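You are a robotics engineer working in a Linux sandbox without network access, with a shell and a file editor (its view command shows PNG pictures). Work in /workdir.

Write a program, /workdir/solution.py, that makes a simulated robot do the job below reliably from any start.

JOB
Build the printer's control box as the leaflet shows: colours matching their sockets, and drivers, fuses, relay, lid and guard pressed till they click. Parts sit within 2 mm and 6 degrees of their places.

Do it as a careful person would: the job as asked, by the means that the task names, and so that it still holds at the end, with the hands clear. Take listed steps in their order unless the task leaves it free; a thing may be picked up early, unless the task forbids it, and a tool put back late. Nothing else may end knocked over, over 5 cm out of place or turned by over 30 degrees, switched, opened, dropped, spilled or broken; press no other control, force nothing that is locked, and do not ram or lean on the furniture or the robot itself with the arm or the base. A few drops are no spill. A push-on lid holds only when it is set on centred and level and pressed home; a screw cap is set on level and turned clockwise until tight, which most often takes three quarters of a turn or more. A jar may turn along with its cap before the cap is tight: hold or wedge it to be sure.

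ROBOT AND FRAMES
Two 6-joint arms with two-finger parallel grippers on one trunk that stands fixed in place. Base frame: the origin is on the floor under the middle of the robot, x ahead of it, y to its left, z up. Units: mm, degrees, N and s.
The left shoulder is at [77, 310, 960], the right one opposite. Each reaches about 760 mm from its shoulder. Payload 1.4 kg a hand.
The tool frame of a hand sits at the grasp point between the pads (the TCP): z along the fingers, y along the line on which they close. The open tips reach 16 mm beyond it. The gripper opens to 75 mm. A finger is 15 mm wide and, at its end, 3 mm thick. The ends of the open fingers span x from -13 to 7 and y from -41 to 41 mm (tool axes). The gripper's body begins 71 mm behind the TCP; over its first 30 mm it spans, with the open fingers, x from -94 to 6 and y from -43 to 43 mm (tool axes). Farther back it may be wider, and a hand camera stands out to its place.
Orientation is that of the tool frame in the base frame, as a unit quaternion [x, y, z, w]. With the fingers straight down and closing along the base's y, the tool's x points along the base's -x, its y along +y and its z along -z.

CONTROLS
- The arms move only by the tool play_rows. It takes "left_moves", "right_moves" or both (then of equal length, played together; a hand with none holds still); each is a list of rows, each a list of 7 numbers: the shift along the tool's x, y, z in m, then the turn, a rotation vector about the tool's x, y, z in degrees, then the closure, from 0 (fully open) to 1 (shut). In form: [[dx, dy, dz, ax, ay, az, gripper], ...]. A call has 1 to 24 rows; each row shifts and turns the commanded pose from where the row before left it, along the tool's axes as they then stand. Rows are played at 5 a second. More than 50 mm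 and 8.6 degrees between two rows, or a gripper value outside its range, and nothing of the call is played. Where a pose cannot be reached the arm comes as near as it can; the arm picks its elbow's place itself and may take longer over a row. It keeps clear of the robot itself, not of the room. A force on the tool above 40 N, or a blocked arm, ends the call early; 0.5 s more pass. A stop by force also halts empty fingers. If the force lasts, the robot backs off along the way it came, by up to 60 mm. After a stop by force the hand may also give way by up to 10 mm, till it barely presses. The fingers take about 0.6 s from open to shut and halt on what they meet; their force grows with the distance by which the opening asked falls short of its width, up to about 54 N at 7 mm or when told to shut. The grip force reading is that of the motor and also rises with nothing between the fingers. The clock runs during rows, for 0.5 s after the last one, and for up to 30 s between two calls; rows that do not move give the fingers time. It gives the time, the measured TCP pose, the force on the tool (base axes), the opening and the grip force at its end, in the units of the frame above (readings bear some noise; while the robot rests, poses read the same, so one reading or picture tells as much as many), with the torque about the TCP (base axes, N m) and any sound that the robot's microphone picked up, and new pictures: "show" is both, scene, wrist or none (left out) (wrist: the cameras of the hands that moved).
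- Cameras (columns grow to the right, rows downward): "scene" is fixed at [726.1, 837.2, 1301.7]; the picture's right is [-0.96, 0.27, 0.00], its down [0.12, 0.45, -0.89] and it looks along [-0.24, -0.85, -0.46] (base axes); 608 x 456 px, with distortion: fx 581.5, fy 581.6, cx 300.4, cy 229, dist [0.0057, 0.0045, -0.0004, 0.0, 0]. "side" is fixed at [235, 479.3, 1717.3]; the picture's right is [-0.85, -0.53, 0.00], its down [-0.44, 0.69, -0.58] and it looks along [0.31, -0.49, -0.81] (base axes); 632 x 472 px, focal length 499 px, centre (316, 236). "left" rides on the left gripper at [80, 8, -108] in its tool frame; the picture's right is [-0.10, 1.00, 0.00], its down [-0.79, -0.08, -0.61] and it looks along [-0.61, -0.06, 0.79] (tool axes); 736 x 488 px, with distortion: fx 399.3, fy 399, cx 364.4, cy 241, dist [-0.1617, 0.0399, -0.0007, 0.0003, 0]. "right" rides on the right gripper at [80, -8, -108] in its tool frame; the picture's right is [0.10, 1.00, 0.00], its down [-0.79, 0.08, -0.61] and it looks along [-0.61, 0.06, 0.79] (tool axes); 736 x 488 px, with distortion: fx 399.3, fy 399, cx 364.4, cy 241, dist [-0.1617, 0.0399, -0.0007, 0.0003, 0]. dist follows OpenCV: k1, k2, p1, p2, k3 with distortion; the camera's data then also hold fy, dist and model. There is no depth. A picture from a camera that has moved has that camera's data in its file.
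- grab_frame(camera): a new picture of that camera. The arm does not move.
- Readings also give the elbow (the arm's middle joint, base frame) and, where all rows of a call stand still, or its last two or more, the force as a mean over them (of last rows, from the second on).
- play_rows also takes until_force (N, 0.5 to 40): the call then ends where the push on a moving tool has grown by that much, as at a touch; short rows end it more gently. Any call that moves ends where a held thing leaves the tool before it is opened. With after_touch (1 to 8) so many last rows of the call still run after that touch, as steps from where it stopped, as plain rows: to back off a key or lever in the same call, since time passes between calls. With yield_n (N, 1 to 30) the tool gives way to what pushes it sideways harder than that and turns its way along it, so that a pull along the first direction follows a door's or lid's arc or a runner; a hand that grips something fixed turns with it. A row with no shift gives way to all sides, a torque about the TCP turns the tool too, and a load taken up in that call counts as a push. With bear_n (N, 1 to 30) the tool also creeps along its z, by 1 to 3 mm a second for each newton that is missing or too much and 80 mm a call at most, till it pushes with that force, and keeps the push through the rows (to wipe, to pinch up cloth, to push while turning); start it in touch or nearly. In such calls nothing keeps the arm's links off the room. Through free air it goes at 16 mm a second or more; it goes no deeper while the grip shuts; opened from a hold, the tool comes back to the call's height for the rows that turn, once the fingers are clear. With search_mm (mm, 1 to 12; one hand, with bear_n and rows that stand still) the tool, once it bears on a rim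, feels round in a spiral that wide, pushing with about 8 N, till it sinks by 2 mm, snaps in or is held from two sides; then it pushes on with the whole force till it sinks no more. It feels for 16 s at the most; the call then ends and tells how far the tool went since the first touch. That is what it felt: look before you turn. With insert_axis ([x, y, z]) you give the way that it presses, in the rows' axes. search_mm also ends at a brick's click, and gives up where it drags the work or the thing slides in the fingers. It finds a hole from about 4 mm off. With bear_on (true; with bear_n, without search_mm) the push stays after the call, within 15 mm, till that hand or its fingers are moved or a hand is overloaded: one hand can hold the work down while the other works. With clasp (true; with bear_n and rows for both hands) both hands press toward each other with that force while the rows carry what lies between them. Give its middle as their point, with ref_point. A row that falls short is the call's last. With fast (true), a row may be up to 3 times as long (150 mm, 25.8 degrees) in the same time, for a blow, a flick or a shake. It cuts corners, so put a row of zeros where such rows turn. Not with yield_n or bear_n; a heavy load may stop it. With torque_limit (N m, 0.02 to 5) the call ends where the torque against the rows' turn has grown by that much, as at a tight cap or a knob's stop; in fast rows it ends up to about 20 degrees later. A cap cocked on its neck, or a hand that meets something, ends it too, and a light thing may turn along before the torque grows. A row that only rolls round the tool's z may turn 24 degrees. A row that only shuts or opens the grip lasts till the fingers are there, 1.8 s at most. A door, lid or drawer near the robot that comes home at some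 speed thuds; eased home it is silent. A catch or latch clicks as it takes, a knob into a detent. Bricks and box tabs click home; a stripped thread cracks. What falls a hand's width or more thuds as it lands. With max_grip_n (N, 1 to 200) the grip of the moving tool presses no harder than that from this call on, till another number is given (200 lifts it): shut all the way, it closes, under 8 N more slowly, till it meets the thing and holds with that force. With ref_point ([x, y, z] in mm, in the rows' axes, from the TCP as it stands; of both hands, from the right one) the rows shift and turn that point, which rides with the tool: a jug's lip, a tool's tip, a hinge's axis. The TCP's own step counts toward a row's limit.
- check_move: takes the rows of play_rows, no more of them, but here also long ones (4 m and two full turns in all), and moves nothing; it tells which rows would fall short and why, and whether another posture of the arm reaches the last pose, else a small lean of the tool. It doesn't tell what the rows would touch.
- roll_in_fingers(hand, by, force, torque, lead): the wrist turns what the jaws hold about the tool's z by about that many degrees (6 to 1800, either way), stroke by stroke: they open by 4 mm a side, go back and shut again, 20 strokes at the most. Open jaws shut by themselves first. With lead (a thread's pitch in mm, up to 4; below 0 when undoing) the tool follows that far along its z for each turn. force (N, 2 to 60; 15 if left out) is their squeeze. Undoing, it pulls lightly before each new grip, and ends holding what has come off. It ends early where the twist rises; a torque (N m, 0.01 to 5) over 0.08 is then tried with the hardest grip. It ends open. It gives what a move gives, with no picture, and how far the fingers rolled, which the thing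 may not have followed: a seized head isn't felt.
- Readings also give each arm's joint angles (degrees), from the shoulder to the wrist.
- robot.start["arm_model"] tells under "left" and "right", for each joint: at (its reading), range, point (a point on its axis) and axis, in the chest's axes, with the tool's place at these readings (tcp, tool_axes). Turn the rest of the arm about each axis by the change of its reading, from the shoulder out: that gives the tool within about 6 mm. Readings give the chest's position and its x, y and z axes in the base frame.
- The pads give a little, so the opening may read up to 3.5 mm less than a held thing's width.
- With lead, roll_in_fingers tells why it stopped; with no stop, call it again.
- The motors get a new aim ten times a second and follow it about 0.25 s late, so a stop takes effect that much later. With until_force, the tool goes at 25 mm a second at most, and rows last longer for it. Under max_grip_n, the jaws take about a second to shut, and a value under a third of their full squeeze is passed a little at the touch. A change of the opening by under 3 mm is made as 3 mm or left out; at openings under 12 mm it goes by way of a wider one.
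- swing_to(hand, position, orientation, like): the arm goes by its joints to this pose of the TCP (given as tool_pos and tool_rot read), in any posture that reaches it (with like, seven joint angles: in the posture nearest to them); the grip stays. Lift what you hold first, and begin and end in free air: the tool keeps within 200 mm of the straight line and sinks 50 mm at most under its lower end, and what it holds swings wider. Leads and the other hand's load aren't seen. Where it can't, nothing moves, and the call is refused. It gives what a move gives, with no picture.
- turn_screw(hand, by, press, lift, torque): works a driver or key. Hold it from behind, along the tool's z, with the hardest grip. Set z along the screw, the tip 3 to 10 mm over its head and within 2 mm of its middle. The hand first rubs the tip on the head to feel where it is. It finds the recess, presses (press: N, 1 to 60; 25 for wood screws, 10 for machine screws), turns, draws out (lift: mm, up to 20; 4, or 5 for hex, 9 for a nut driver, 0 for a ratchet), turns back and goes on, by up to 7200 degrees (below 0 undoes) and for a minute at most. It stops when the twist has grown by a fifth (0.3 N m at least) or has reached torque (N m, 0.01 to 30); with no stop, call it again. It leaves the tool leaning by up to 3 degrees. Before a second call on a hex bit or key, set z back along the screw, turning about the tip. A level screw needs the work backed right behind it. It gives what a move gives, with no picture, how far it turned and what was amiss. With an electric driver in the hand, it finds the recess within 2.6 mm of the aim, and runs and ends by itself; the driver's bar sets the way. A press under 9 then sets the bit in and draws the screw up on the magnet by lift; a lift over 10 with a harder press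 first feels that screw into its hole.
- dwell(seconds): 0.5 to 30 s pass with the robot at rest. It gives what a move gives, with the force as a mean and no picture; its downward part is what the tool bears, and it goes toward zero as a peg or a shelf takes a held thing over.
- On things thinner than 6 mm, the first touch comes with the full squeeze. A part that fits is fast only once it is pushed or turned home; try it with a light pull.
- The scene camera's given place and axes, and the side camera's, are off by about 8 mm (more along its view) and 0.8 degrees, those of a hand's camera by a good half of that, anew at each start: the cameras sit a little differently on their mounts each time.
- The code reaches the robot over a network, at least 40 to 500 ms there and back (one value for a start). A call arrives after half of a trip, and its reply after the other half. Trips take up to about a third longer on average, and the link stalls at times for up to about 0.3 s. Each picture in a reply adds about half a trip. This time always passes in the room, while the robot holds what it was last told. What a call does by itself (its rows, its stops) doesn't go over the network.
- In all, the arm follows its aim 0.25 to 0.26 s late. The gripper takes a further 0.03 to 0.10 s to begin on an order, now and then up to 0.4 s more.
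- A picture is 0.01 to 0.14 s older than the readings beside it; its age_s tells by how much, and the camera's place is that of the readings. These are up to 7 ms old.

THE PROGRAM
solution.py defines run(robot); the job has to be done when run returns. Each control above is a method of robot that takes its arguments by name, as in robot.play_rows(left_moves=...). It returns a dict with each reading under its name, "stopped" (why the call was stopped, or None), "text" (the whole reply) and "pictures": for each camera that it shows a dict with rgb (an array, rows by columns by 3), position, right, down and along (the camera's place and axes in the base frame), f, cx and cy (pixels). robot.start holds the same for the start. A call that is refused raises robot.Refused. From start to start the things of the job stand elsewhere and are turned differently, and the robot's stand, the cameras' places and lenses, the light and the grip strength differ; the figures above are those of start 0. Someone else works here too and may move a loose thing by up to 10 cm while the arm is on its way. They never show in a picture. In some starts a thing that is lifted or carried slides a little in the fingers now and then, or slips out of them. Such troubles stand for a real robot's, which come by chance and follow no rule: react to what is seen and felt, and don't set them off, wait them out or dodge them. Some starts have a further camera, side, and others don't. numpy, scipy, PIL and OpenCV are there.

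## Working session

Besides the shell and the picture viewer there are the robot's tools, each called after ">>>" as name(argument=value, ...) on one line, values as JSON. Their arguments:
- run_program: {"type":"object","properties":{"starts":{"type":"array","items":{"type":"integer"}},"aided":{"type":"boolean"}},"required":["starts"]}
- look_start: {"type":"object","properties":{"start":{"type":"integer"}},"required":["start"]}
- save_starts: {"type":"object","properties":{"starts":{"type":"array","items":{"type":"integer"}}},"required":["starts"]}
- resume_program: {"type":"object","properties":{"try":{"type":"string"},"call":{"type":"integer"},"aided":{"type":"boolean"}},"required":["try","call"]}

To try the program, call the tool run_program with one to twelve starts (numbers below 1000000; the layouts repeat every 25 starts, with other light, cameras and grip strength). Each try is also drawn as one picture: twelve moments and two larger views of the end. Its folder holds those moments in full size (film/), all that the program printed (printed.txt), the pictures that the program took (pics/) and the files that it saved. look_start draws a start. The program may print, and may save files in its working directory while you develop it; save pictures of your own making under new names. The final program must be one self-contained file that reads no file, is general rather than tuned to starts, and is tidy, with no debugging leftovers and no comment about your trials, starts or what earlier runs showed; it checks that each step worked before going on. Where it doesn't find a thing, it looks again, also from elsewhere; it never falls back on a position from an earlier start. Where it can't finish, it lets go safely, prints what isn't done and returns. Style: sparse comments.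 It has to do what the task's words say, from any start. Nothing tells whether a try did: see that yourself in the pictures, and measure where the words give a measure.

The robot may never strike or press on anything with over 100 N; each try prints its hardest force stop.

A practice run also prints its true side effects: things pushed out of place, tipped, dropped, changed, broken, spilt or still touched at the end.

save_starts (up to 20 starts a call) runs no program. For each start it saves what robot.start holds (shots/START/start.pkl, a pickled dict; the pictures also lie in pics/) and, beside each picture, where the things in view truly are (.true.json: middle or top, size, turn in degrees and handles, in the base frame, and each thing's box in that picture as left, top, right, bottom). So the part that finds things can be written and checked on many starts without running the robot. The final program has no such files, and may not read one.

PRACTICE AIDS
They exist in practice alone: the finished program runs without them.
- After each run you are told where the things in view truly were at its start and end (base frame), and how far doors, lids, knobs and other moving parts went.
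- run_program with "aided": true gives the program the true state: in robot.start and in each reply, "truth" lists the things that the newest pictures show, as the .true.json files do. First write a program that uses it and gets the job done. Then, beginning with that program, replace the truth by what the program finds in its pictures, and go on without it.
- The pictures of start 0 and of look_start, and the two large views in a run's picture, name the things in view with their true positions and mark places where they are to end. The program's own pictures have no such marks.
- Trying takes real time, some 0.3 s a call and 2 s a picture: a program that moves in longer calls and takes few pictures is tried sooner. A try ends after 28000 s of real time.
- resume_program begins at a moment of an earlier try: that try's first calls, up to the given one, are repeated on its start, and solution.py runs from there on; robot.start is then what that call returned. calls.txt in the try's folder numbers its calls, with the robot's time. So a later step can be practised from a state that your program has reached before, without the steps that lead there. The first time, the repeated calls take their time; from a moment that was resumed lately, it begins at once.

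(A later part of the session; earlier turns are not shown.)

```bash
cd /workdir && ls && wc -l src/*.py dev/*.py && cat build.py && cat src/a_geom.py src/b_vision.py
```

```text
build.py
dev
pics
runs
shots
solution.py
src
start0
tools_list.py
v
   174 src/a_geom.py
   260 src/b_vision.py
   117 src/c_parts.py
   253 src/d_world.py
   196 src/e_arm.py
   154 src/f_find.py
   389 src/g_job.py
     9 dev/aid.py
    41 dev/arm.py
    25 dev/ba.py
     4 dev/core.py
    81 dev/hooks.py
    45 dev/jba.py
    47 dev/kin.py
     6 dev/lk.py
    21 dev/parts.py
     4 dev/raw.py
    36 dev/sheet.py
    49 dev/show.py
    24 dev/t1.py
    36 dev/t10.py
    26 dev/t11.py
    31 dev/t12.py
    19 dev/t13.py
    17 dev/t14.py
    10 dev/t15.py
    28 dev/t16.py
    22 dev/t17.py
    27 dev/t18.py
    14 dev/t19.py
    24 dev/t2.py
    30 dev/t20.py
    15 dev/t3.py
     9 dev/t4.py
    12 dev/t5.py
    29 dev/t6.py
     7 dev/t7.py
    27 dev/t8.py
    18 dev/t9.py
    12 dev/truth.py
   206 dev/vis.py
    61 dev/x1.py
    65 dev/x2.py
    64 dev/x3.py
    11 dev/x4.py
    26 dev/x5.py
    31 dev/x6.py
  2812 total
import glob,sys
src='\n\n'.join(open(f).read().rstrip('\n')+'\n' for f in sorted(glob.glob('/workdir/src/[a-z]_*.py')))
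for f in sys.argv[1:]: src+='\n\n'+open(f'/workdir/dev/{f}.py').read()
open('/workdir/solution.py','w').write(src);compile(src,'s','exec')
"""Builds the printer's control box with two soft arms.

The hand cameras fit edge models of the parts. One Kalman filter holds the parts' poses and the
errors of the arms' readings, so each part is lined up with its seat by sight before it is pressed.
Units: mm, degrees, N. Poses are 4 x 4 matrices; twists are (shift, rotation vector in rad).
"""
import copy
import functools
import itertools

import cv2
import numpy as np
from scipy.spatial import ConvexHull
from scipy.spatial.transform import Rotation


# ---------------------------------------------------------------- geometry

def spin(axis, degrees):
    """Rotation about x, y or z (0, 1, 2); takes arrays of angles too."""
    a = np.radians(degrees)
    i, j = (axis + 1) % 3, (axis + 2) % 3
    R = np.zeros(np.shape(a) + (3, 3))
    R[..., axis, axis] = 1
    R[..., i, i] = R[..., j, j] = np.cos(a)
    R[..., j, i] = np.sin(a)
    R[..., i, j] = -np.sin(a)
    return R


def pose(p=(0, 0, 0), R=np.eye(3)):
    T = np.zeros(np.broadcast_shapes(np.shape(p)[:-1], np.shape(R)[:-2]) + (4, 4))
    T[..., :3, :3], T[..., :3, 3], T[..., 3, 3] = R, p, 1
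    return T


def flat(x, y, z, yaw=0):
    return pose((x, y, z), spin(2, yaw))


def raised(T, height):
    return pose((0, 0, height)) @ T


def inv(T):
    R = np.swapaxes(T[..., :3, :3], -1, -2)
    return pose(-(R @ T[..., :3, 3:])[..., 0], R)


def xf(T, P):
    return np.asarray(P, float) @ np.swapaxes(T[..., :3, :3], -1, -2) + (
        T[..., None, :3, 3] if np.ndim(P) > 1 else T[..., :3, 3])


def rot(v):
    return Rotation.from_rotvec(v).as_matrix()


def rotvec(R):
    return Rotation.from_matrix(R).as_rotvec()


def twist(v):
    return pose(v[:3], rot(v[3:]))


def untwist(T):
    return np.concatenate([T[..., :3, 3], rotvec(T[..., :3, :3])], -1)


def adjoint(T):
    R = T[:3, :3]
    return np.block([[R, np.cross(T[:3, 3], R.T).T], [0 * R, R]])


def unit(v):
    return v / (np.linalg.norm(v, axis=-1, keepdims=True) + 1e-12)


def wrap(a, period=360):
    return (a + period / 2) % period - period / 2


def heading(T):
    return np.degrees(np.arctan2(T[1, 0] - T[0, 1], T[0, 0] + T[1, 1]))


def angle(T):
    return np.degrees(np.arccos(np.clip((np.trace(T[:3, :3]) - 1) / 2, -1, 1)))


def spread(mm, degrees):
    return np.diag(np.r_[np.ones(3) * mm, np.ones(3) * np.radians(degrees)] ** 2)


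def between(A, B, share):
    share = np.asarray(share, float)[..., None]
    turn = rotvec(A[:3, :3].T @ B[:3, :3])
    return pose(A[:3, 3] + share * (B[:3, 3] - A[:3, 3]), A[:3, :3] @ rot(share * turn))


DOWN = np.diag([-1., 1, -1])
UP = np.array([0., 0, 1])


def aim(yaw, tilt):
    """Tool axes with the fingers down, leaning forward (away from the camera) by tilt."""
    return spin(2, yaw) @ spin(1, -np.asarray(tilt, float)) @ DOWN


class Kinematics:
    """Closed-form model: a vertical joint, three pitch joints, then yaw and roll."""

    def __init__(self, start, hand):
        model, used = start['arm_model'][hand], [0, 1, 3, 4, 5, 6]
        chest = pose(start['chest position'], np.array(start['chest axes'], float).T)
        P = xf(chest, np.array(model['point'])[used])
        A = unit(np.array(model['axis'])[used] @ chest[:3, :3].T)
        T = chest @ pose(model['tcp'], Rotation.from_matrix(np.array(model['tool_axes']).T).as_matrix())
        self.q0, self.limits = np.array(model['at'], float)[used], np.array(model['range'], float)[used]
        self.base = P[0]
        centre = P[5] + A[5] * ((P[4] - P[5]) @ A[5])
        self.wrist = xf(inv(T), centre)
        azimuth, pitch = self.split(T)[:2]
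        plane = (np.vstack([P, centre]) - self.base) @ spin(2, azimuth)
        c = plane[:, 0] + 1j * plane[:, 2]
        self.shoulder, self.links = c[1], (abs(c[2] - c[1]), abs(c[3] - c[2]))
        self.stub = (c[6] - c[3]) * np.exp(1j * np.radians(pitch))
        M = spin(2, azimuth) @ spin(1, pitch)
        self.signs = np.sign([A[0, 2], *(A[1:4] @ M[:, 1]), A[4] @ M[:, 0], -A[5] @ T[:3, 2]])
        self.zero = self.q0 - self.signs * self.angles(T)

    def split(self, T):
        w = xf(T, self.wrist) - self.base
        azimuth = np.degrees(np.arctan2(w[..., 1], w[..., 0]))
        R = spin(2, -azimuth) @ T[..., :3, :3] @ DOWN
        pitch, yaw, roll = np.degrees([np.arctan2(R[..., 0, 2], R[..., 2, 2]),
                                       np.arcsin(np.clip(-R[..., 1, 2], -1, 1)),
                                       np.arctan2(R[..., 1, 0], R[..., 1, 1])])
        return azimuth, pitch, yaw, roll, np.hypot(w[..., 0], w[..., 1]) + 1j * w[..., 2]

    def angles(self, T):
        azimuth, pitch, yaw, roll, w = self.split(T)
        c = w - self.stub * np.exp(-1j * np.radians(pitch)) - self.shoulder
        (a, b), d = self.links, np.abs(c)
        with np.errstate(invalid='ignore'):
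            upper = -np.degrees(np.angle(c) + np.arccos((a * a + d * d - b * b) / (2 * a * d)))
            fore = -np.degrees(np.angle(c) - np.arccos((b * b + d * d - a * a) / (2 * b * d)))
        return np.stack([azimuth, upper, fore - upper, pitch - fore, yaw, roll], -1)

    def joints(self, T):
        """Joint angles for tool poses; NaN beyond the reach."""
        return self.zero + self.signs * self.angles(T)

    def chain(self, q):
        a = (q - self.zero) * self.signs
        pitch = np.cumsum(a[..., 1:4], -1)
        return a, pitch[..., 2], np.exp(-1j * np.radians(pitch)) * [*self.links, self.stub]

    def tool(self, q):
        a, pitch, links = self.chain(q)
        w = self.shoulder + links.sum(-1)
        Z = spin(2, a[..., 0])
        R = Z @ spin(1, pitch) @ spin(0, a[..., 4]) @ spin(2, a[..., 5]) @ DOWN
        return pose(self.base + Z[..., 0] * w.real[..., None] + UP * w.imag[..., None] - R @ self.wrist, R)

    def jacobian(self, q):
        """Twist of the tool, in its own axes, for a degree of each joint."""
        return untwist(inv(self.tool(q)) @ self.tool(q + .01 * np.eye(6))).T * 100

    def slack(self, q):
        """Degrees left to the nearest joint end or to a stretched elbow."""
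        room = np.minimum(q - self.limits[:, 0] - [0, 0, 15, 0, 20, 0], self.limits[:, 1] - q).min(-1)
        return np.nan_to_num(room, nan=-99)
# ---------------------------------------------------------------- edge models and pictures

GREY = (115, 115, 110)


class View:
    """A picture with its distortion taken out."""
    maps = {}

    def __init__(self, picture):
        h, w = picture['rgb'].shape[:2]
        dist = np.array(picture.get('dist', np.zeros(5)), float)
        pad = np.array((64, 32) if dist[0] < -.05 else (0, 0))
        self.f = f = float(picture['f'])
        self.c = pad + [picture['cx'], picture['cy']]
        self.size = (int(w + 2 * pad[0]), int(h + 2 * pad[1]))
        key = (f, *self.c, *self.size, *dist)
        if key not in self.maps:
            K = np.array([[f, 0, picture['cx'] - .5], [0, picture.get('fy', f), picture['cy'] - .5], [0, 0, 1]])
            N = np.array([[f, 0, self.c[0]], [0, f, self.c[1]], [0, 0, 1]])
            x, y = cv2.initUndistortRectifyMap(K, dist, None, N, self.size, cv2.CV_32FC1)
            self.maps[key] = x, y, (x > 2) & (x < w - 3) & (y > 2) & (y < h - 3)
        x, y, self.valid = self.maps[key]
        self.image = cv2.remap(picture['rgb'].astype(np.float32), x, y, cv2.INTER_CUBIC,
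                               borderMode=cv2.BORDER_REPLICATE)
        self.soft = cv2.GaussianBlur(self.image, (0, 0), .6)
        axes = np.c_[picture['right'], picture['down'], picture['along']]
        self.given = pose(picture['position'], Rotation.from_matrix(axes).as_matrix())
        self.slopes = {}

    def even(self):
        """The picture with light and shade divided out, in which faint tints stand out."""
        view, image = copy.copy(self), cv2.GaussianBlur(self.image, (0, 0), 1.2)
        view.image = view.soft = 500 * chroma(image) / (image.mean(2, keepdims=True) + 10)
        view.slopes = {}
        return view

    def pixel(self, P):
        return P[..., :2] / np.maximum(P[..., 2:], 1) * self.f + self.c

    def ray(self, uv):
        uv = (np.asarray(uv, float) - self.c) / self.f
        return unit(np.concatenate([uv, np.ones(uv.shape[:-1] + (1,))], -1))

    def colours(self, uv):
        grid = np.float32(uv if uv.ndim == 3 else uv[:, None])
        found = cv2.remap(self.soft, grid[..., 0], grid[..., 1], cv2.INTER_CUBIC, borderMode=cv2.BORDER_REPLICATE)
        return found.reshape(uv.shape[:-1] + (3,))

    def shows(self, P):
        i = np.rint(np.clip(self.pixel(P), -1, self.size)).astype(int)
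        inside = (P[..., 2] > 20) & (i >= 0).all(-1) & (i < self.size).all(-1)
        return inside & self.valid[i[..., 1] % self.size[1], i[..., 0] % self.size[0]]

    def slope(self, blur):
        if blur not in self.slopes:
            image = cv2.GaussianBlur(self.image, (0, 0), .9 * blur)
            gain = self.valid[..., None] * np.float32(blur / 2)
            self.slopes[blur] = [cv2.Sobel(image, -1, *order, ksize=1) * gain for order in ((1, 0), (0, 1))]
        return self.slopes[blur]


def rect(x, y, a, b, r=0):
    corners = np.array([[1, 1], [-1, 1], [-1, -1], [1, -1]]) * [a / 2 - r, b / 2 - r] + [x, y]
    if not r:
        return corners
    t = np.radians(np.add.outer(90 * np.arange(4), [0, 45, 90])).ravel()
    return np.repeat(corners, 3, 0) + r * np.c_[np.cos(t), np.sin(t)]


def disc(x, y, r, n=12):
    t = np.arange(n) * 2 * np.pi / n
    return np.c_[np.cos(t), np.sin(t)] * r * 2 / (1 + np.cos(np.pi / n)) + [x, y]


def prism(outline, z0, z1, colour, weight=1):
    return np.vstack([np.c_[outline, np.full(len(outline), z)] for z in (z0, z1)]), colour, weight


def peg(x, y, r, z0, z1, colour):
    shank = prism(disc(x, y, r, 8), z0, z1 - r, colour)[0]
    return np.vstack([shank, np.c_[disc(x, y, r / 3, 8), np.full(8, z1)]]), colour, 1


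def mark(outline, z, colour, layer=1, weight=1):
    return prism(outline, z - .01, z + .004 * layer, colour, weight)


class Model:
    """Convex solids (corners, colour, weight of the edges) with points along their edges."""

    def __init__(self, solids, step=1.5, outline_only=False):
        self.solids, self.planes, points = solids, [], []
        for k, (corners, colour, weight) in enumerate(solids):
            hull = ConvexHull(corners)
            self.planes.append(hull.equations[np.unique(hull.equations.round(6), axis=0, return_index=True)[1]])
            thin = np.ptp(corners, axis=0).min() < .1
            for i, near in enumerate(hull.neighbors if weight else ()):
                for side, j in enumerate(near):
                    m, n = hull.equations[[i, j], :3]
                    if j < i or m @ n > .9999 or thin and max(m[2], n[2]) < .9:
                        continue
                    a, b = corners[np.delete(hull.simplices[i], side)]
                    length = np.linalg.norm(b - a)
                    count = max(1, round(length / step))
                    rounded = outline_only or m @ n > .5
                    points += [np.r_[a + (b - a) * (t + .5) / count, (b - a) / length, m, n, k, rounded,
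                                     weight * min(1, length / count / step)] for t in range(count) if length > .5]
        points = np.reshape(points, (-1, 15))
        self.P, self.tangent, self.face_a, self.face_b = np.split(points[:, :12], 4, 1)
        self.owner, self.rounded, self.weight = points[:, 12].astype(int), points[:, 13] > 0, points[:, 14]
        self.colours = np.array([s[1] for s in solids] + [GREY], float)
        self.middles = np.array([s[0].mean(0) for s in solids])
        self.radii = np.array([np.linalg.norm(s[0] - s[0].mean(0), axis=1).max() for s in solids])
        corners = np.vstack([s[0] for s in solids])
        self.corners = corners[ConvexHull(corners).vertices]
        self.centre, self.half = (corners.min(0) + corners.max(0)) / 2, np.ptp(corners, axis=0) / 2

    def cast(self, T, rays):
        """First hits of the camera's rays with the model at T: range, solid and face normal."""
        eye, rays = inv(T)[:3, 3], rays @ T[:3, :3]
        far, who, normal = np.full(len(rays), 1e9), np.full(len(rays), -1), np.zeros(rays.shape)
        m = self.middles - eye
        near = (rays @ m.T) ** 2 > (m * m).sum(1) - self.radii ** 2
        for k in np.flatnonzero(near.any(0)):
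            i, planes = np.flatnonzero(near[:, k]), self.planes[k]
            rate = rays[i] @ planes[:, :3].T + 1e-12
            t = -(planes[:, :3] @ eye + planes[:, 3]) / rate
            entry = np.where(rate < 0, t, -1e9)
            first = entry.max(1)
            hit = (first < np.where(rate > 0, t, 1e9).min(1)) & (first < far[i]) & (first > 0)
            far[i[hit]], who[i[hit]], normal[i[hit]] = first[hit], k, planes[entry.argmax(1)[hit], :3]
        return far, who, normal

    def hits(self, T, rays, others):
        """As cast, with the colours; other things count as solid -2."""
        far, who, normal = self.cast(T, rays)
        colour = self.colours[who]
        for model, place in others:
            far2, who2, _ = model.cast(place, rays)
            front = far2 < far
            far[front], who[front], colour[front] = far2[front], -2, model.colours[who2[front]]
        return far, who, normal, colour

    def edges(self, view, T, others=()):
        """The edge points that show with the model at T in the camera's frame."""
        sight = self.P - inv(T)[:3, 3]
        a, b = (sight * self.face_a).sum(1) < 0, (sight * self.face_b).sum(1) < 0
        C = xf(T, self.P)
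        i = np.flatnonzero(np.where(self.rounded, a != b, a | b) & (self.weight > 0) & view.shows(C))
        C, along = C[i], self.tangent[i] @ T[:3, :3].T
        side = np.cross(unit(C), along)
        length = np.linalg.norm(side, axis=1)
        side = unit(side) * .2
        hit = self.hits(T, unit(np.vstack([C + side, C - side])), others)
        far, who, normal, colour = (np.stack(np.split(x, 2)) for x in hit)
        far -= np.linalg.norm(C, axis=1)
        mine = who == self.owner[i]
        same = (colour[0] == colour[1]).all(1) & (who >= 0).all(0)
        ok = (mine & (np.abs(far) < 2.5)).any(0) & ~(~mine & (far < -1)).any(0) & (length > .3)
        ok &= ~(same & ((normal[0] * normal[1]).sum(1) > .9) & (np.abs(far[0] - far[1]) < 2.5))
        found = dict(i=i, P=self.P[i], n=unit(side[:, :2]), step=colour[0] - colour[1], known=(who != -1).all(0),
                     w=self.weight[i] * length * np.where(same, .5, 1))
        return {k: v[ok] for k, v in found.items()}

    def surface(self, view, T, others=(), n=26):
        """A grid over the model's patch of the picture: seen colours, the model's colours and solids."""
        uv = view.pixel(xf(T, self.corners))
        low, high = np.maximum(uv.min(0) - 3, 0), np.minimum(uv.max(0) + 3, view.size)
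        uv = np.stack(np.meshgrid(*np.linspace(low, high, n).T), -1).reshape(-1, 2)
        rays = view.ray(uv)
        _, who, _, colour = self.hits(T, rays, others)
        return view.colours(uv), colour, np.where(view.shows(rays * 100), who, -2)


def chroma(colour):
    return colour - colour.mean(-1, keepdims=True)


def likeness(seen, colour):
    """From 0 to 1, how far seen colours have the hue of a strong colour, in shade or in glare."""
    c, least = chroma(seen), .27 if colour == YELLOW else .15
    same_hue = np.clip((unit(c) @ unit(chroma(np.array(colour, float))) - .85) / .08, 0, 1)
    return same_hue * np.clip((np.linalg.norm(c, axis=-1) / (seen.max(-1) + 15) - least) / .15, 0, 1)


def response(slope, edges):
    """How well colour slopes (points, samples, 3) suit the colour steps of the edge points."""
    step = edges['step']
    light, hue = step.mean(1), chroma(step)
    size = np.sqrt((slope * slope).sum(2))
    coloured = np.minimum(size, np.maximum(np.einsum('nsc,nc->ns', slope, unit(hue)), 0) * 2.5)
    shaded = np.maximum(slope.sum(2) * np.sign(light)[:, None], 0) * .57
    return np.where((np.linalg.norm(hue, axis=1) > 35)[:, None], coloured,
                    np.where(((np.abs(light) > 45) & edges['known'])[:, None], shaded, size))


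def find_edges(view, edges, uv, reach):
    """Where each edge truly lies, within reach pixels across it, and how clear it is."""
    s = np.arange(-reach - 1.5, reach + 1.6, .5)
    profile = view.colours(uv[:, None] + edges['n'][:, None] * s[:, None])
    r = response(profile[:, 2:] - profile[:, :-2], edges)
    s, m = s[2:-2], r[:, 1:-1]
    merit = ((m >= r[:, :-2]) & (m > r[:, 2:])) * m / (m + 15) * np.exp(-(s / reach) ** 2)
    k, j = np.arange(len(uv)), merit.argmax(1)
    a, b, c = r[k, j], r[k, j + 1], r[k, j + 2]
    shift = s[j] + np.clip(.25 * (a - c) / np.minimum(a - 2 * b + c, -1e-6), -.25, .25)
    light = profile.mean(2)
    before, after = light[k, j], light[k, j + 4]
    shift += .25 * (after - before) / (after + before + 10)  # blur in linear light widens what is bright
    return uv + edges['n'] * shift[:, None], (merit[k, j] > 0) * b * b / (b * b + 64)


class Fit:
    """A model's pose in the camera's frame, refined from a guess; prior is the information about centre."""

    def __init__(self, view, model, guess, centre, prior, others=(), reaches=(4, 2.5, 1.5)):
        self.T, self.H, self.score, self.seen, self.edges = guess, np.zeros((6, 6)), 0., 0., None
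        for k, reach in enumerate(reaches):
            if k in (0, len(reaches) - 1) or reach > 3:
                e = model.edges(view, self.T, others)
            if len(e['i']) < 15:
                return
            goal, clear = find_edges(view, e, view.pixel(xf(self.T, e['P'])), reach)
            for width in (.6, .4, .3, .3):
                C = xf(self.T, e['P'])
                miss = ((goal - view.pixel(C)) * e['n']).sum(1)
                w = e['w'] * clear / (1 + (miss / (reach * width)) ** 2) ** 2
                g = (np.c_[e['n'], -(e['n'] * C[:, :2]).sum(1) / C[:, 2]] * (view.f / C[:, 2:])) @ self.T[:3, :3]
                J = np.c_[g, np.cross(e['P'], g)]
                H = 2 * (J * w[:, None]).T @ J
                pull = 2 * J.T @ (w * miss) - prior @ untwist(inv(centre) @ self.T)
                self.T = self.T @ twist(np.linalg.solve(H + prior, pull))
        good = clear * np.exp(-.5 * (miss / .6) ** 2)
        self.H, self.seen, self.score = H, e['w'].sum(), good @ e['w'] / e['w'].sum()
        self.edges = dict(e, good=good, miss=miss, J=J, used=w)
        offset = untwist(inv(centre) @ self.T)
        self.surprise = offset @ prior @ offset


def sweep(view, model, T, span, others=(), blur=1):
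    """The best sideways shift of the model within span pixels: score and pose."""
    e = model.edges(view, T, others)
    if len(e['i']) < 15:
        return 0., T
    pick = np.linspace(0, len(e['i']) - 1, min(160, len(e['i']))).astype(int)
    e = {k: v[pick] for k, v in e.items()}
    steps = np.arange(-(span // blur), span // blur + 1) * blur
    shifts = np.stack(np.meshgrid(steps, steps), -1).reshape(-1, 2).astype(int)
    uv = np.rint(view.pixel(xf(T, e['P']))).astype(int)
    x, y = (np.clip(uv[:, k, None] + shifts[:, k], 0, view.size[k] - 1) for k in (0, 1))
    gx, gy = (g.reshape(-1, 3).take(y * view.size[0] + x, 0) for g in view.slope(blur))
    nx, ny = np.float32(e['n']).T[:, :, None, None]
    across = gy * nx - gx * ny
    r = np.maximum(response(gx * nx + gy * ny, e) - np.sqrt((across * across).sum(2)), 0)
    scores = e['w'] @ (r / (r + 6)) / e['w'].sum()
    middle = xf(T, e['P'].mean(0))
    moved = view.ray(view.pixel(middle) + shifts[scores.argmax()])
    return scores.max(), pose(R=rot(np.cross(unit(middle), moved))) @ T
```

```bash
cd /workdir && cat src/c_parts.py src/d_world.py
```

```text
# ---------------------------------------------------------------- the parts, z up from their lowest point

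GREEN, RED, YELLOW, BLUE = (20, 85, 35), (190, 40, 40), (215, 185, 50), (30, 75, 185)
ORANGE, RUST, GOLD, STEEL = (225, 100, 30), (120, 45, 10), (200, 170, 100), (170, 165, 160)
WHITE, SHADE, BLACK, DARK, SLATE = (185, 180, 170), (70, 68, 62), (25, 25, 25), (5, 5, 5), (100, 100, 150)
PEGS = ((-49.5, -35.5), (49.5, -35.5), (-49.5, 35.5), (49.5, 4))
PINS = tuple(itertools.product((-16, 16), repeat=2))
DRIVER_SOCKETS = ((-36, 21), (-12, 21), (12, 21), (36, 21))
FUSE_SOCKETS = {'red fuse': (-38, -20), 'yellow fuse': (-20, -20)}
RELAY_SOCKET = (32, -20)
SOCKET_TOP = 9.1


def board_model():
    def strip(x, y, length, colour):
        return [prism(rect(x, y, 4.65, length), 1.6, SOCKET_TOP, colour),
                mark(rect(x, y, 1.5, length - 3.1), SOCKET_TOP, DARK)]

    solids = [prism(rect(0, 0, 109.55, 81.6, 2), 0, 1.6, GREEN), prism(rect(2, -9, 20, 12.9), 1.6, 21.3, DARK),
              prism(rect(2, -28, 12, 12), 1.6, 2.9, BLACK), prism(rect(50.8, -20, 6.7, 12), 1.6, 6.4, STEEL)]
    solids += [prism(disc(-50, y, 2.9), 1.6, 8.6, STEEL, .3) for y in (6, -4)]
    for x, y in PEGS:
        solids += [mark(disc(x, y, 3.95), 1.6, GOLD), mark(disc(x, y, 2.3), 1.6, DARK, 2)]
    for x, y in DRIVER_SOCKETS:
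        solids += strip(x - 6.35, y, 22, RED) + strip(x + 6.35, y, 22, BLACK)
    for (x, y), colour in zip(FUSE_SOCKETS.values(), (RED, YELLOW)):
        solids += strip(x, y, 18.5, colour)
    for dx in (-5, 5):
        solids += strip(RELAY_SOCKET[0] + dx, RELAY_SOCKET[1], 16.5, BLUE)
    return Model(solids, 2)


def case_model():
    solids, outer = [prism(rect(0, 0, 123.6, 95.7, .6), 2.7, 6.5, BLUE)], rect(0, 0, 123.8, 95.9, 3)
    for s in (1, -1):
        solids += [prism(s * outer[:6], 6.5, 22, BLUE), prism(rect(s * 60.4, 0, 3, 89.9), 6.5, 22, BLUE)]
    for x, y in PEGS:
        solids += [prism(disc(x, y, 3.9), 6.5, 11.2, BLUE), peg(x, y, 1.85, 11.2, 18.3, BLUE)]
    return Model(solids, 2)


def driver_model():
    solids = [prism(rect(0, 0, 15.2, 20.3), 8.6, 10.4, WHITE), mark(rect(-6.75, 0, 1.7, 19), 10.4, RED),
              prism(rect(0, 0, 11.95, 12.85), 10.4, 12.4, BLUE)]
    for x, colour in ((-6.35, RED), (6.35, BLACK)):
        solids += [prism(rect(x, 0, 2.5, 20.3), 6.15, 8.6, colour), prism(rect(x, 0, .1, 18.4), 0, 6.15, GREY, 0)]
    return Model(solids + [prism(rect(x, 0, 1.15, 12.85), 12.4, 22.1, BLUE) for x in (-5.4, -1.8, 1.8, 5.4)], 1.2)


def fuse_model(colour):
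    return Model([prism(rect(0, 0, 6.3, 18.75), 16.9, 19.5, colour), prism(rect(0, 0, 4.25, 18.75), 6.65, 16.9, colour),
                  prism(rect(0, 0, .6, 14), 0, 6.65, BLACK, 0)], 1.2)


def relay_model():
    blades = [prism(rect(x, y, .8, 4), 0, 6.5, GREY) for x in (-5.1, 5.1) for y in (-4.1, 4.1)]
    return Model([prism(rect(0, 0, 15.15, 19), 6.5, 22.5, BLUE)] + blades, 1.2)


def lid_model():
    return Model([prism(rect(0, 0, 124, 96, 2.5), 5, 29, ORANGE), prism(rect(0, 0, 52, 52, 3.5), 29, 38.9, ORANGE),
                  prism(rect(0, 0, 117, 89), 0, 5, ORANGE, 0), mark(disc(0, 0, 18, 24), 38.9, RUST)]
                 + [peg(x, y, 1.4, 38.9, 55.5, STEEL) for x, y in PINS], 2)


def fan_model():
    return Model([prism(rect(0, 0, 40, 40, 2.6), .3, 10, BLACK), mark(disc(0, 0, 18.7, 24), 10, DARK, 1, .5),
                  mark(disc(0, 0, 7.6, 24), 10, (130, 130, 130), 2)]
                 + [mark(disc(x, y, 1.8, 10), 10, DARK) for x, y in PINS], 1.6)


def guard_model():
    rings = ((18, SHADE), (12.5, WHITE), (10.5, SHADE), (5, WHITE))
    return Model([prism(rect(0, 0, 40, 40, 2.6), .3, 8.7, WHITE), mark(rect(0, 0, 38, 2), 8.7, WHITE, 5),
                  mark(rect(0, 0, 2, 38), 8.7, WHITE, 6)]
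                 + [mark(disc(0, 0, r, 24), 8.7, colour, k + 1) for k, (r, colour) in enumerate(rings)]
                 + [mark(disc(x, y, 1.75, 10), 8.7, SHADE) for x, y in PINS], 1.6)


def tray_model():
    rims = [rect(0, s * 97.5, 330, 5) for s in (1, -1)] + [rect(s * 162.5, 0, 5, 190) for s in (1, -1)]
    model = Model([prism(rect(0, 0, 329, 199), 0, 4, SLATE, 0)] + [prism(rim, 0, 9, SLATE) for rim in rims], 4, True)
    model.weight *= (np.abs(model.P[:, :2]) > [164.9, 99.9]).any(1) & (np.abs(model.P[:, :2]) < [155, 90]).any(1)
    return model


def finger_solids(side, opening, pad):
    """One finger in the tool's frame, grown by pad."""
    def section(z, front, back, thick):
        return [(front + pad, -pad, z), (front + pad, thick + pad, z), (back - pad, -pad, z), (back - pad, 2.8 + pad, z)]

    tip, kink = section(16 + pad, 5, -4.9, 2.8), section(-10.2, 4.5, -32.7, 7.9)
    root = section(-45, 4.5, -88, 22.4) + section(-32, 4.5, -60, 17) + (section(-64, 4.5, -88, 24) if pad else [])
    return [((np.array(P) + [0, opening / 2, 0]) * [1, side, 1], BLACK, 0 if pad else 1) for P in (tip + kink, kink + root)]


def finger_outline(opening):
    model = Model(finger_solids(1, opening, 0) + finger_solids(-1, opening, 0), outline_only=True)
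    model.weight *= (model.P[:, 2] > -4) | (model.P[:, 2] > -40) & (model.P[:, 0] > 3)
    return model


def hand_model(opening):
    return Model(finger_solids(1, opening, .7) + finger_solids(-1, opening, .7)
                 + [prism(rect(-43, 0, 102, opening + 70), -130, -57, BLACK, 0)])


def hand_points():
    """Points on the lower side of a hand, and the way that each goes as it opens."""
    edge = np.array([(4.5, 24, -45), (4.5, 8, -10), (5, 2.8, 16), (-5, 2.8, 16), (-32.7, 2.8, -10.2), (-60, 6, -27),
                     (-88, 24, -33)])
    edge = np.vstack([np.linspace(a, b, n) for a, b, n in zip(edge, edge[1:], (6, 8, 4, 12, 7, 5))])
    finger = np.vstack([edge, edge * [1, 0, 1]])
    body = np.mgrid[-94:8:7j, -55:55:7j, -57:-57:1j].reshape(3, -1).T
    camera = np.mgrid[55:97:4j, -32:32:5j, -95:-95:1j].reshape(3, -1).T
    sides = np.repeat([.5, -.5, 0], [len(finger), len(finger), len(body) + len(camera)])
    return np.vstack([finger, finger * [1, -1, 1], body, camera]), np.outer(sides, [0, 1, 0])
# ---------------------------------------------------------------- where everything is

TABLE, TRAY = 750., 754.
PINCH = np.array([-1., 0, 12])  # the spot between the pads that holds a part


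class Thing:
    """T is the pose in the parent's frame: the room (None), an arm's camera or another thing.

    It looks the same after 1 / turns of a turn. Grips are (point, yaw of the hand, width, extra cost).
    """

    def __init__(self, name, model, colour=None, turns=1, grips=(), least=.48):
        self.name, self.model, self.colour, self.turns, self.grips, self.least = name, model, colour, turns, grips, least
        self.T = self.parent = self.slot = self.base = self.seat = self.depth = self.clicks = None
        self.lean, self.span = np.eye(4), 4

    def goes_on(self, base, seat, depth, clicks=True):
        """Its place on another thing, and how far above that it first touches."""
        self.base, self.seat, self.depth, self.clicks = base, seat, depth, clicks
        return self


class World:
    """A Kalman filter over the things' poses and each arm's errors.

    An arm's errors are four terms a joint (offset, gain, curve and a local wander), the play of the
    first joint and the camera's seat on its mount.
    """
    WANDER = np.array([.15, .1, .1, .12, .12, .12])
    ERRORS = np.r_[np.full(6, 2.5), np.full(6, 1.5), np.full(6, .6), WANDER, .1, 4, 4, 8, np.full(3, .006)]

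    def __init__(self, arms, things):
        self.arms, self.things, size = arms, things, 0
        for item in (*arms, *things):
            count = len(self.ERRORS) if item in arms else 6
            item.slot, size = np.arange(size, size + count), size + count
        self.x, self.P = np.zeros(size), np.zeros((size, size))
        for arm in arms:
            arm.world, arm.seen_at = self, arm.q
            self.P[arm.slot, arm.slot] = self.ERRORS ** 2
            self.x[arm.slot[24]] = .2

    @staticmethod
    def terms(arm, q):
        u = np.radians(q - [15, 55, 70, 50, 90, 0])
        one = np.ones_like(u)
        return np.concatenate([t[..., None] * np.eye(6) for t in (one, u, u * u, one)]
                              + [(one * np.eye(6)[0] * -arm.lash)[..., None]], -1)

    def error(self, arm, q):
        """True joint angles less their readings."""
        return self.terms(arm, q) @ self.x[arm.slot[:25]]

    def locate(self, item, camera=True):
        """Pose in the room, and its twist about the room's origin for a change of the state."""
        G = np.zeros((6, len(self.x)))
        if item is None:
            return np.eye(4), G
        if item in self.arms:
            q = item.q + self.error(item, item.q)
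            T = item.kin.tool(q)
            G[:, item.slot[:25]] = adjoint(T) @ item.kin.jacobian(q) @ self.terms(item, item.q)
            if camera:
                T = T @ item.mount @ twist(self.x[item.slot[25:]])
                G[:, item.slot[25:]] = adjoint(T)
            return T, G
        base, G = self.locate(item.parent)
        G[:, item.slot] += adjoint(base @ pose(item.T[:3, 3]))
        return base @ item.T, G

    def where(self, item):
        """The pose of a thing or of an arm's tool."""
        return self.locate(item, False)[0]

    def relative(self, arm, item):
        """Pose in the arm's camera, its twist for a change of the state, and that twist's covariance."""
        (C, Gc), (T, G) = self.locate(arm), self.locate(item, False)
        J = adjoint(inv(T)) @ (G - Gc)
        return inv(C) @ T, J, J @ self.P @ J.T + spread(.01, .005)

    def bottom(self, thing):
        """The lowest thing of its stack."""
        while thing.parent in self.things:
            thing = thing.parent
        return thing

    def put(self, thing, T, mm=(15, 15, .3), degrees=(.3, .3, 10), parent=None):
        thing.T, thing.parent = T, parent
        self.P[thing.slot], self.P[:, thing.slot] = 0, 0
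        self.loosen(thing, mm, degrees, np.eye(3))

    def loosen(self, thing, mm, degrees, axes=None, about=None):
        """Let a thing have moved along and round these axes of its parent (the room's if left out)."""
        if axes is None:
            axes = self.locate(thing.parent)[0][:3, :3].T
        A = adjoint(pose(np.zeros(3) if about is None else about - thing.T[:3, 3], axes))
        self.P[np.ix_(thing.slot, thing.slot)] += A @ spread(np.array(mm), np.array(degrees)) @ A.T

    def attach(self, thing, parent):
        (T, G), (base, Gb) = self.locate(thing), self.locate(parent)
        thing.T, thing.parent = inv(base) @ T, parent
        A = np.eye(len(self.x))
        A[thing.slot] = adjoint(inv(base @ pose(thing.T[:3, 3]))) @ (G - Gb)
        self.P = A @ self.P @ A.T

    def age(self, arm):
        """The wander is forgotten as the joints move on."""
        keep = np.exp(-np.abs(arm.q - arm.seen_at) / [1.5, 8, 8, 8, 8, 8] - .02)
        i, arm.seen_at = arm.slot[18:24], arm.q
        self.x[i] *= keep
        self.P[i] *= keep[:, None]
        self.P[:, i] *= keep
        self.P[i, i] += self.WANDER ** 2 * (1 - keep ** 2)
        self.P[arm.slot[:6], arm.slot[:6]] += .05 ** 2 * (1 - keep)

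    def strain(self, arm, force):
        """Under a load the joints give by more than they read."""
        i = arm.slot[18:24]
        self.P[i, i] += (force * np.array([.01, .02, .02, .03, .03, .02])) ** 2

    def learn(self, arm, item, fit):
        T, J, S = self.relative(arm, item)
        sight = np.r_[T[:3, 3] @ T[:3, :3], 0, 0, 0]
        size = 60 if item is arm else item.model.half.max()
        floor = spread(.03, 8 / size) + np.outer(sight, sight) * (.12 / size) ** 2 + S * .04 ** 2
        if item is not arm and item.colour == SLATE:
            floor += spread(np.array([1, 1, 4]), np.array([1, 1, .3]))
        damp = np.linalg.inv(np.eye(6) + fit.H @ floor)
        H, prior = damp @ fit.H, np.linalg.inv(S)
        after = np.linalg.inv(H + prior)
        gain = self.P @ J.T @ prior
        step = gain @ after @ damp @ (fit.H + prior) @ untwist(inv(T) @ fit.T)
        self.P -= gain @ (S - after) @ gain.T
        self.P = (self.P + self.P.T) / 2
        for a in self.arms:
            self.x[a.slot] += step[a.slot]
        for thing in self.things:
            if thing.T is not None:
                d = step[thing.slot]
                thing.T = pose(thing.T[:3, 3] + d[:3], rot(d[3:]) @ thing.T[:3, :3])

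    def screens(self, arm, thing=None):
        """What may hide the thing, in the camera's frame."""
        back = inv(self.locate(arm)[0])
        return ([(a.shape(), back @ self.where(a)) for a in self.arms]
                + [(t.model, back @ self.where(t)) for t in self.things
                   if t is not thing and t.T is not None and t.colour != SLATE])

    def match(self, view, model, T, S, others, slack=5):
        """The best fit of a model about T, searched as widely as the covariance S asks."""
        prior = np.linalg.inv(S)
        e = model.edges(view, T, others)
        if len(e['i']) < 15:
            return None
        P = e['P'][::max(1, len(e['P']) // 60)]
        flow = (view.pixel(xf(T @ np.array([twist(v) for v in 1e-4 * np.eye(6)]), P)) - view.pixel(xf(T, P))) * 1e4
        mean = flow.mean(1)
        shift = np.sqrt(np.linalg.eigvalsh(mean.T @ S @ mean)[-1])
        flow = (flow - mean[:, None]).reshape(6, -1)
        root = np.linalg.cholesky(S)
        power, modes = np.linalg.eigh(root.T @ (flow @ flow.T / len(P)) @ root)
        warp, modes = np.sqrt(np.maximum(power, 1e-9)), root @ modes
        fit = Fit(view, model, T, T, prior, others)
        if max(shift, warp[-1]) < 1.5 and fit.score > .5:
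            return fit
        span = int(min(3 * shift, 90)) + slack
        for blur in range(1 + span // 25, 6):
            counts = (1.2 * warp / blur + .3).astype(int)
            if np.prod(2 * counts + 1) <= 36 or blur == 5:
                break
        grid = np.array(list(itertools.product(*(np.arange(-n, n + 1) * 2 * blur / w for n, w in zip(counts, warp)))))
        grid = grid[np.argsort((grid ** 2).sum(1))[:36]]
        tries = sorted((sweep(view, model, T @ twist(modes @ g), span, others, blur) for g in grid), key=lambda t: -t[0])
        reaches = (4 * blur, 2.5 * blur, 4, 2.5, 1.5)[2 * (blur == 1):]
        fits = [fit] + [Fit(view, model, guess, T, prior, others, reaches) for _, guess in tries[:3]]
        return max(fits, key=lambda f: f.score * min(1, f.seen / max(g.seen for g in fits) / .8)
                   - .002 * f.surprise if f.seen else -9)

    def unsettle(self, thing, much):
        """Allow for a slide in the fingers or a push; with much over 1, for a tilt as well."""
        thing = self.bottom(thing)
        if thing.parent in self.arms:
            tool = inv(self.locate(thing.parent)[0]) @ self.where(thing.parent)
            self.loosen(thing, np.array([2, .3, 2]) * much, np.array([.8, 3, .8]) * much, tool[:3, :3], xf(tool, PINCH))
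        else:
            level = much if much > 1 else 0
            self.loosen(thing, (2 * much, 2 * much, level), (level, level, 2 * much))

    def track(self, arm, view, thing, widen=True):
        """Fit a thing where it is expected. True if it is there, False if not, None if it is out of sight."""
        others, before, found = self.screens(arm, thing), self.P, []
        view = view.even if thing.colour == SLATE else view
        for much in (0, 1, 3) if widen else (0,):
            self.P = before.copy()
            self.unsettle(thing, much)
            T, _, S = self.relative(arm, thing)
            fit = self.match(view, thing.model, T, S, others)
            if fit is None or fit.seen < min(1.6 * thing.model.half.max(), 80):
                break
            found.append((fit.score - .025 * much - .005 * max(0, fit.surprise - 20), fit, self.P))
            if max(f[0] for f in found) > thing.least + .07:
                break
        self.P = before
        if not found:
            return None
        merit, fit, P = max(found, key=lambda f: f[0])
        if merit < thing.least + (0 if widen else .07):
            return False
        self.P = P
        self.learn(arm, thing, fit)
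        return True

    def calibrate(self, arm, view):
        """Find the camera's seat from the outline of the fingers."""
        T, _, S = self.relative(arm, arm)
        fit = self.match(view, finger_outline(arm.width), T, S, ())
        if fit is None or fit.score < .5:
            return False
        self.learn(arm, arm, fit)
        return True


class Terrain:
    """A height map of the known things; beyond the trays low clutter is assumed."""
    CORNER, SHAPE = np.array([0, -900]), (1800, 900)

    def __init__(self, world, trays, without=()):
        self.height = np.full(self.SHAPE, TABLE + 30, np.float32)
        things = [(t, world.where(t)) for t in world.things if t.T is not None]
        clear = np.vstack([xf(T, t.model.corners * 1.1) for t, T in things if t in trays] + [np.empty((0, 3))])
        if len(clear):
            self.paint(np.vstack([clear, clear * [0, 1, 1]]), TABLE)
        for t, T in things:
            middle = xf(T, t.model.centre)[:2]
            self.paint(disc(*middle, np.linalg.norm(t.model.half[:2]) * (t not in trays) + 45), TABLE)
        solids = [xf(T, s[0]) for t, T in things if t not in without and world.bottom(t).parent is None
                  for s in t.model.solids]
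        for P in sorted(solids, key=lambda P: P[:, 2].max()):
            self.paint(P, P[:, 2].max())
        self.height = cv2.dilate(self.height, np.ones((3, 3), np.uint8))

    def paint(self, P, z):
        cv2.fillConvexPoly(self.height, cv2.convexHull(np.int32(np.rint(P[:, :2] - self.CORNER))), float(z))

    def under(self, P):
        i = np.clip(np.rint(np.nan_to_num(P[..., :2]) - self.CORNER), 0, np.array(self.SHAPE[::-1]) - 1).astype(int)
        return self.height[i[..., 1], i[..., 0]]

    def room(self, T, points):
        """The least height of these points over the map, for each pose."""
        P = xf(T, points)
        return (P[..., 2] - self.under(P)).min(-1)
```

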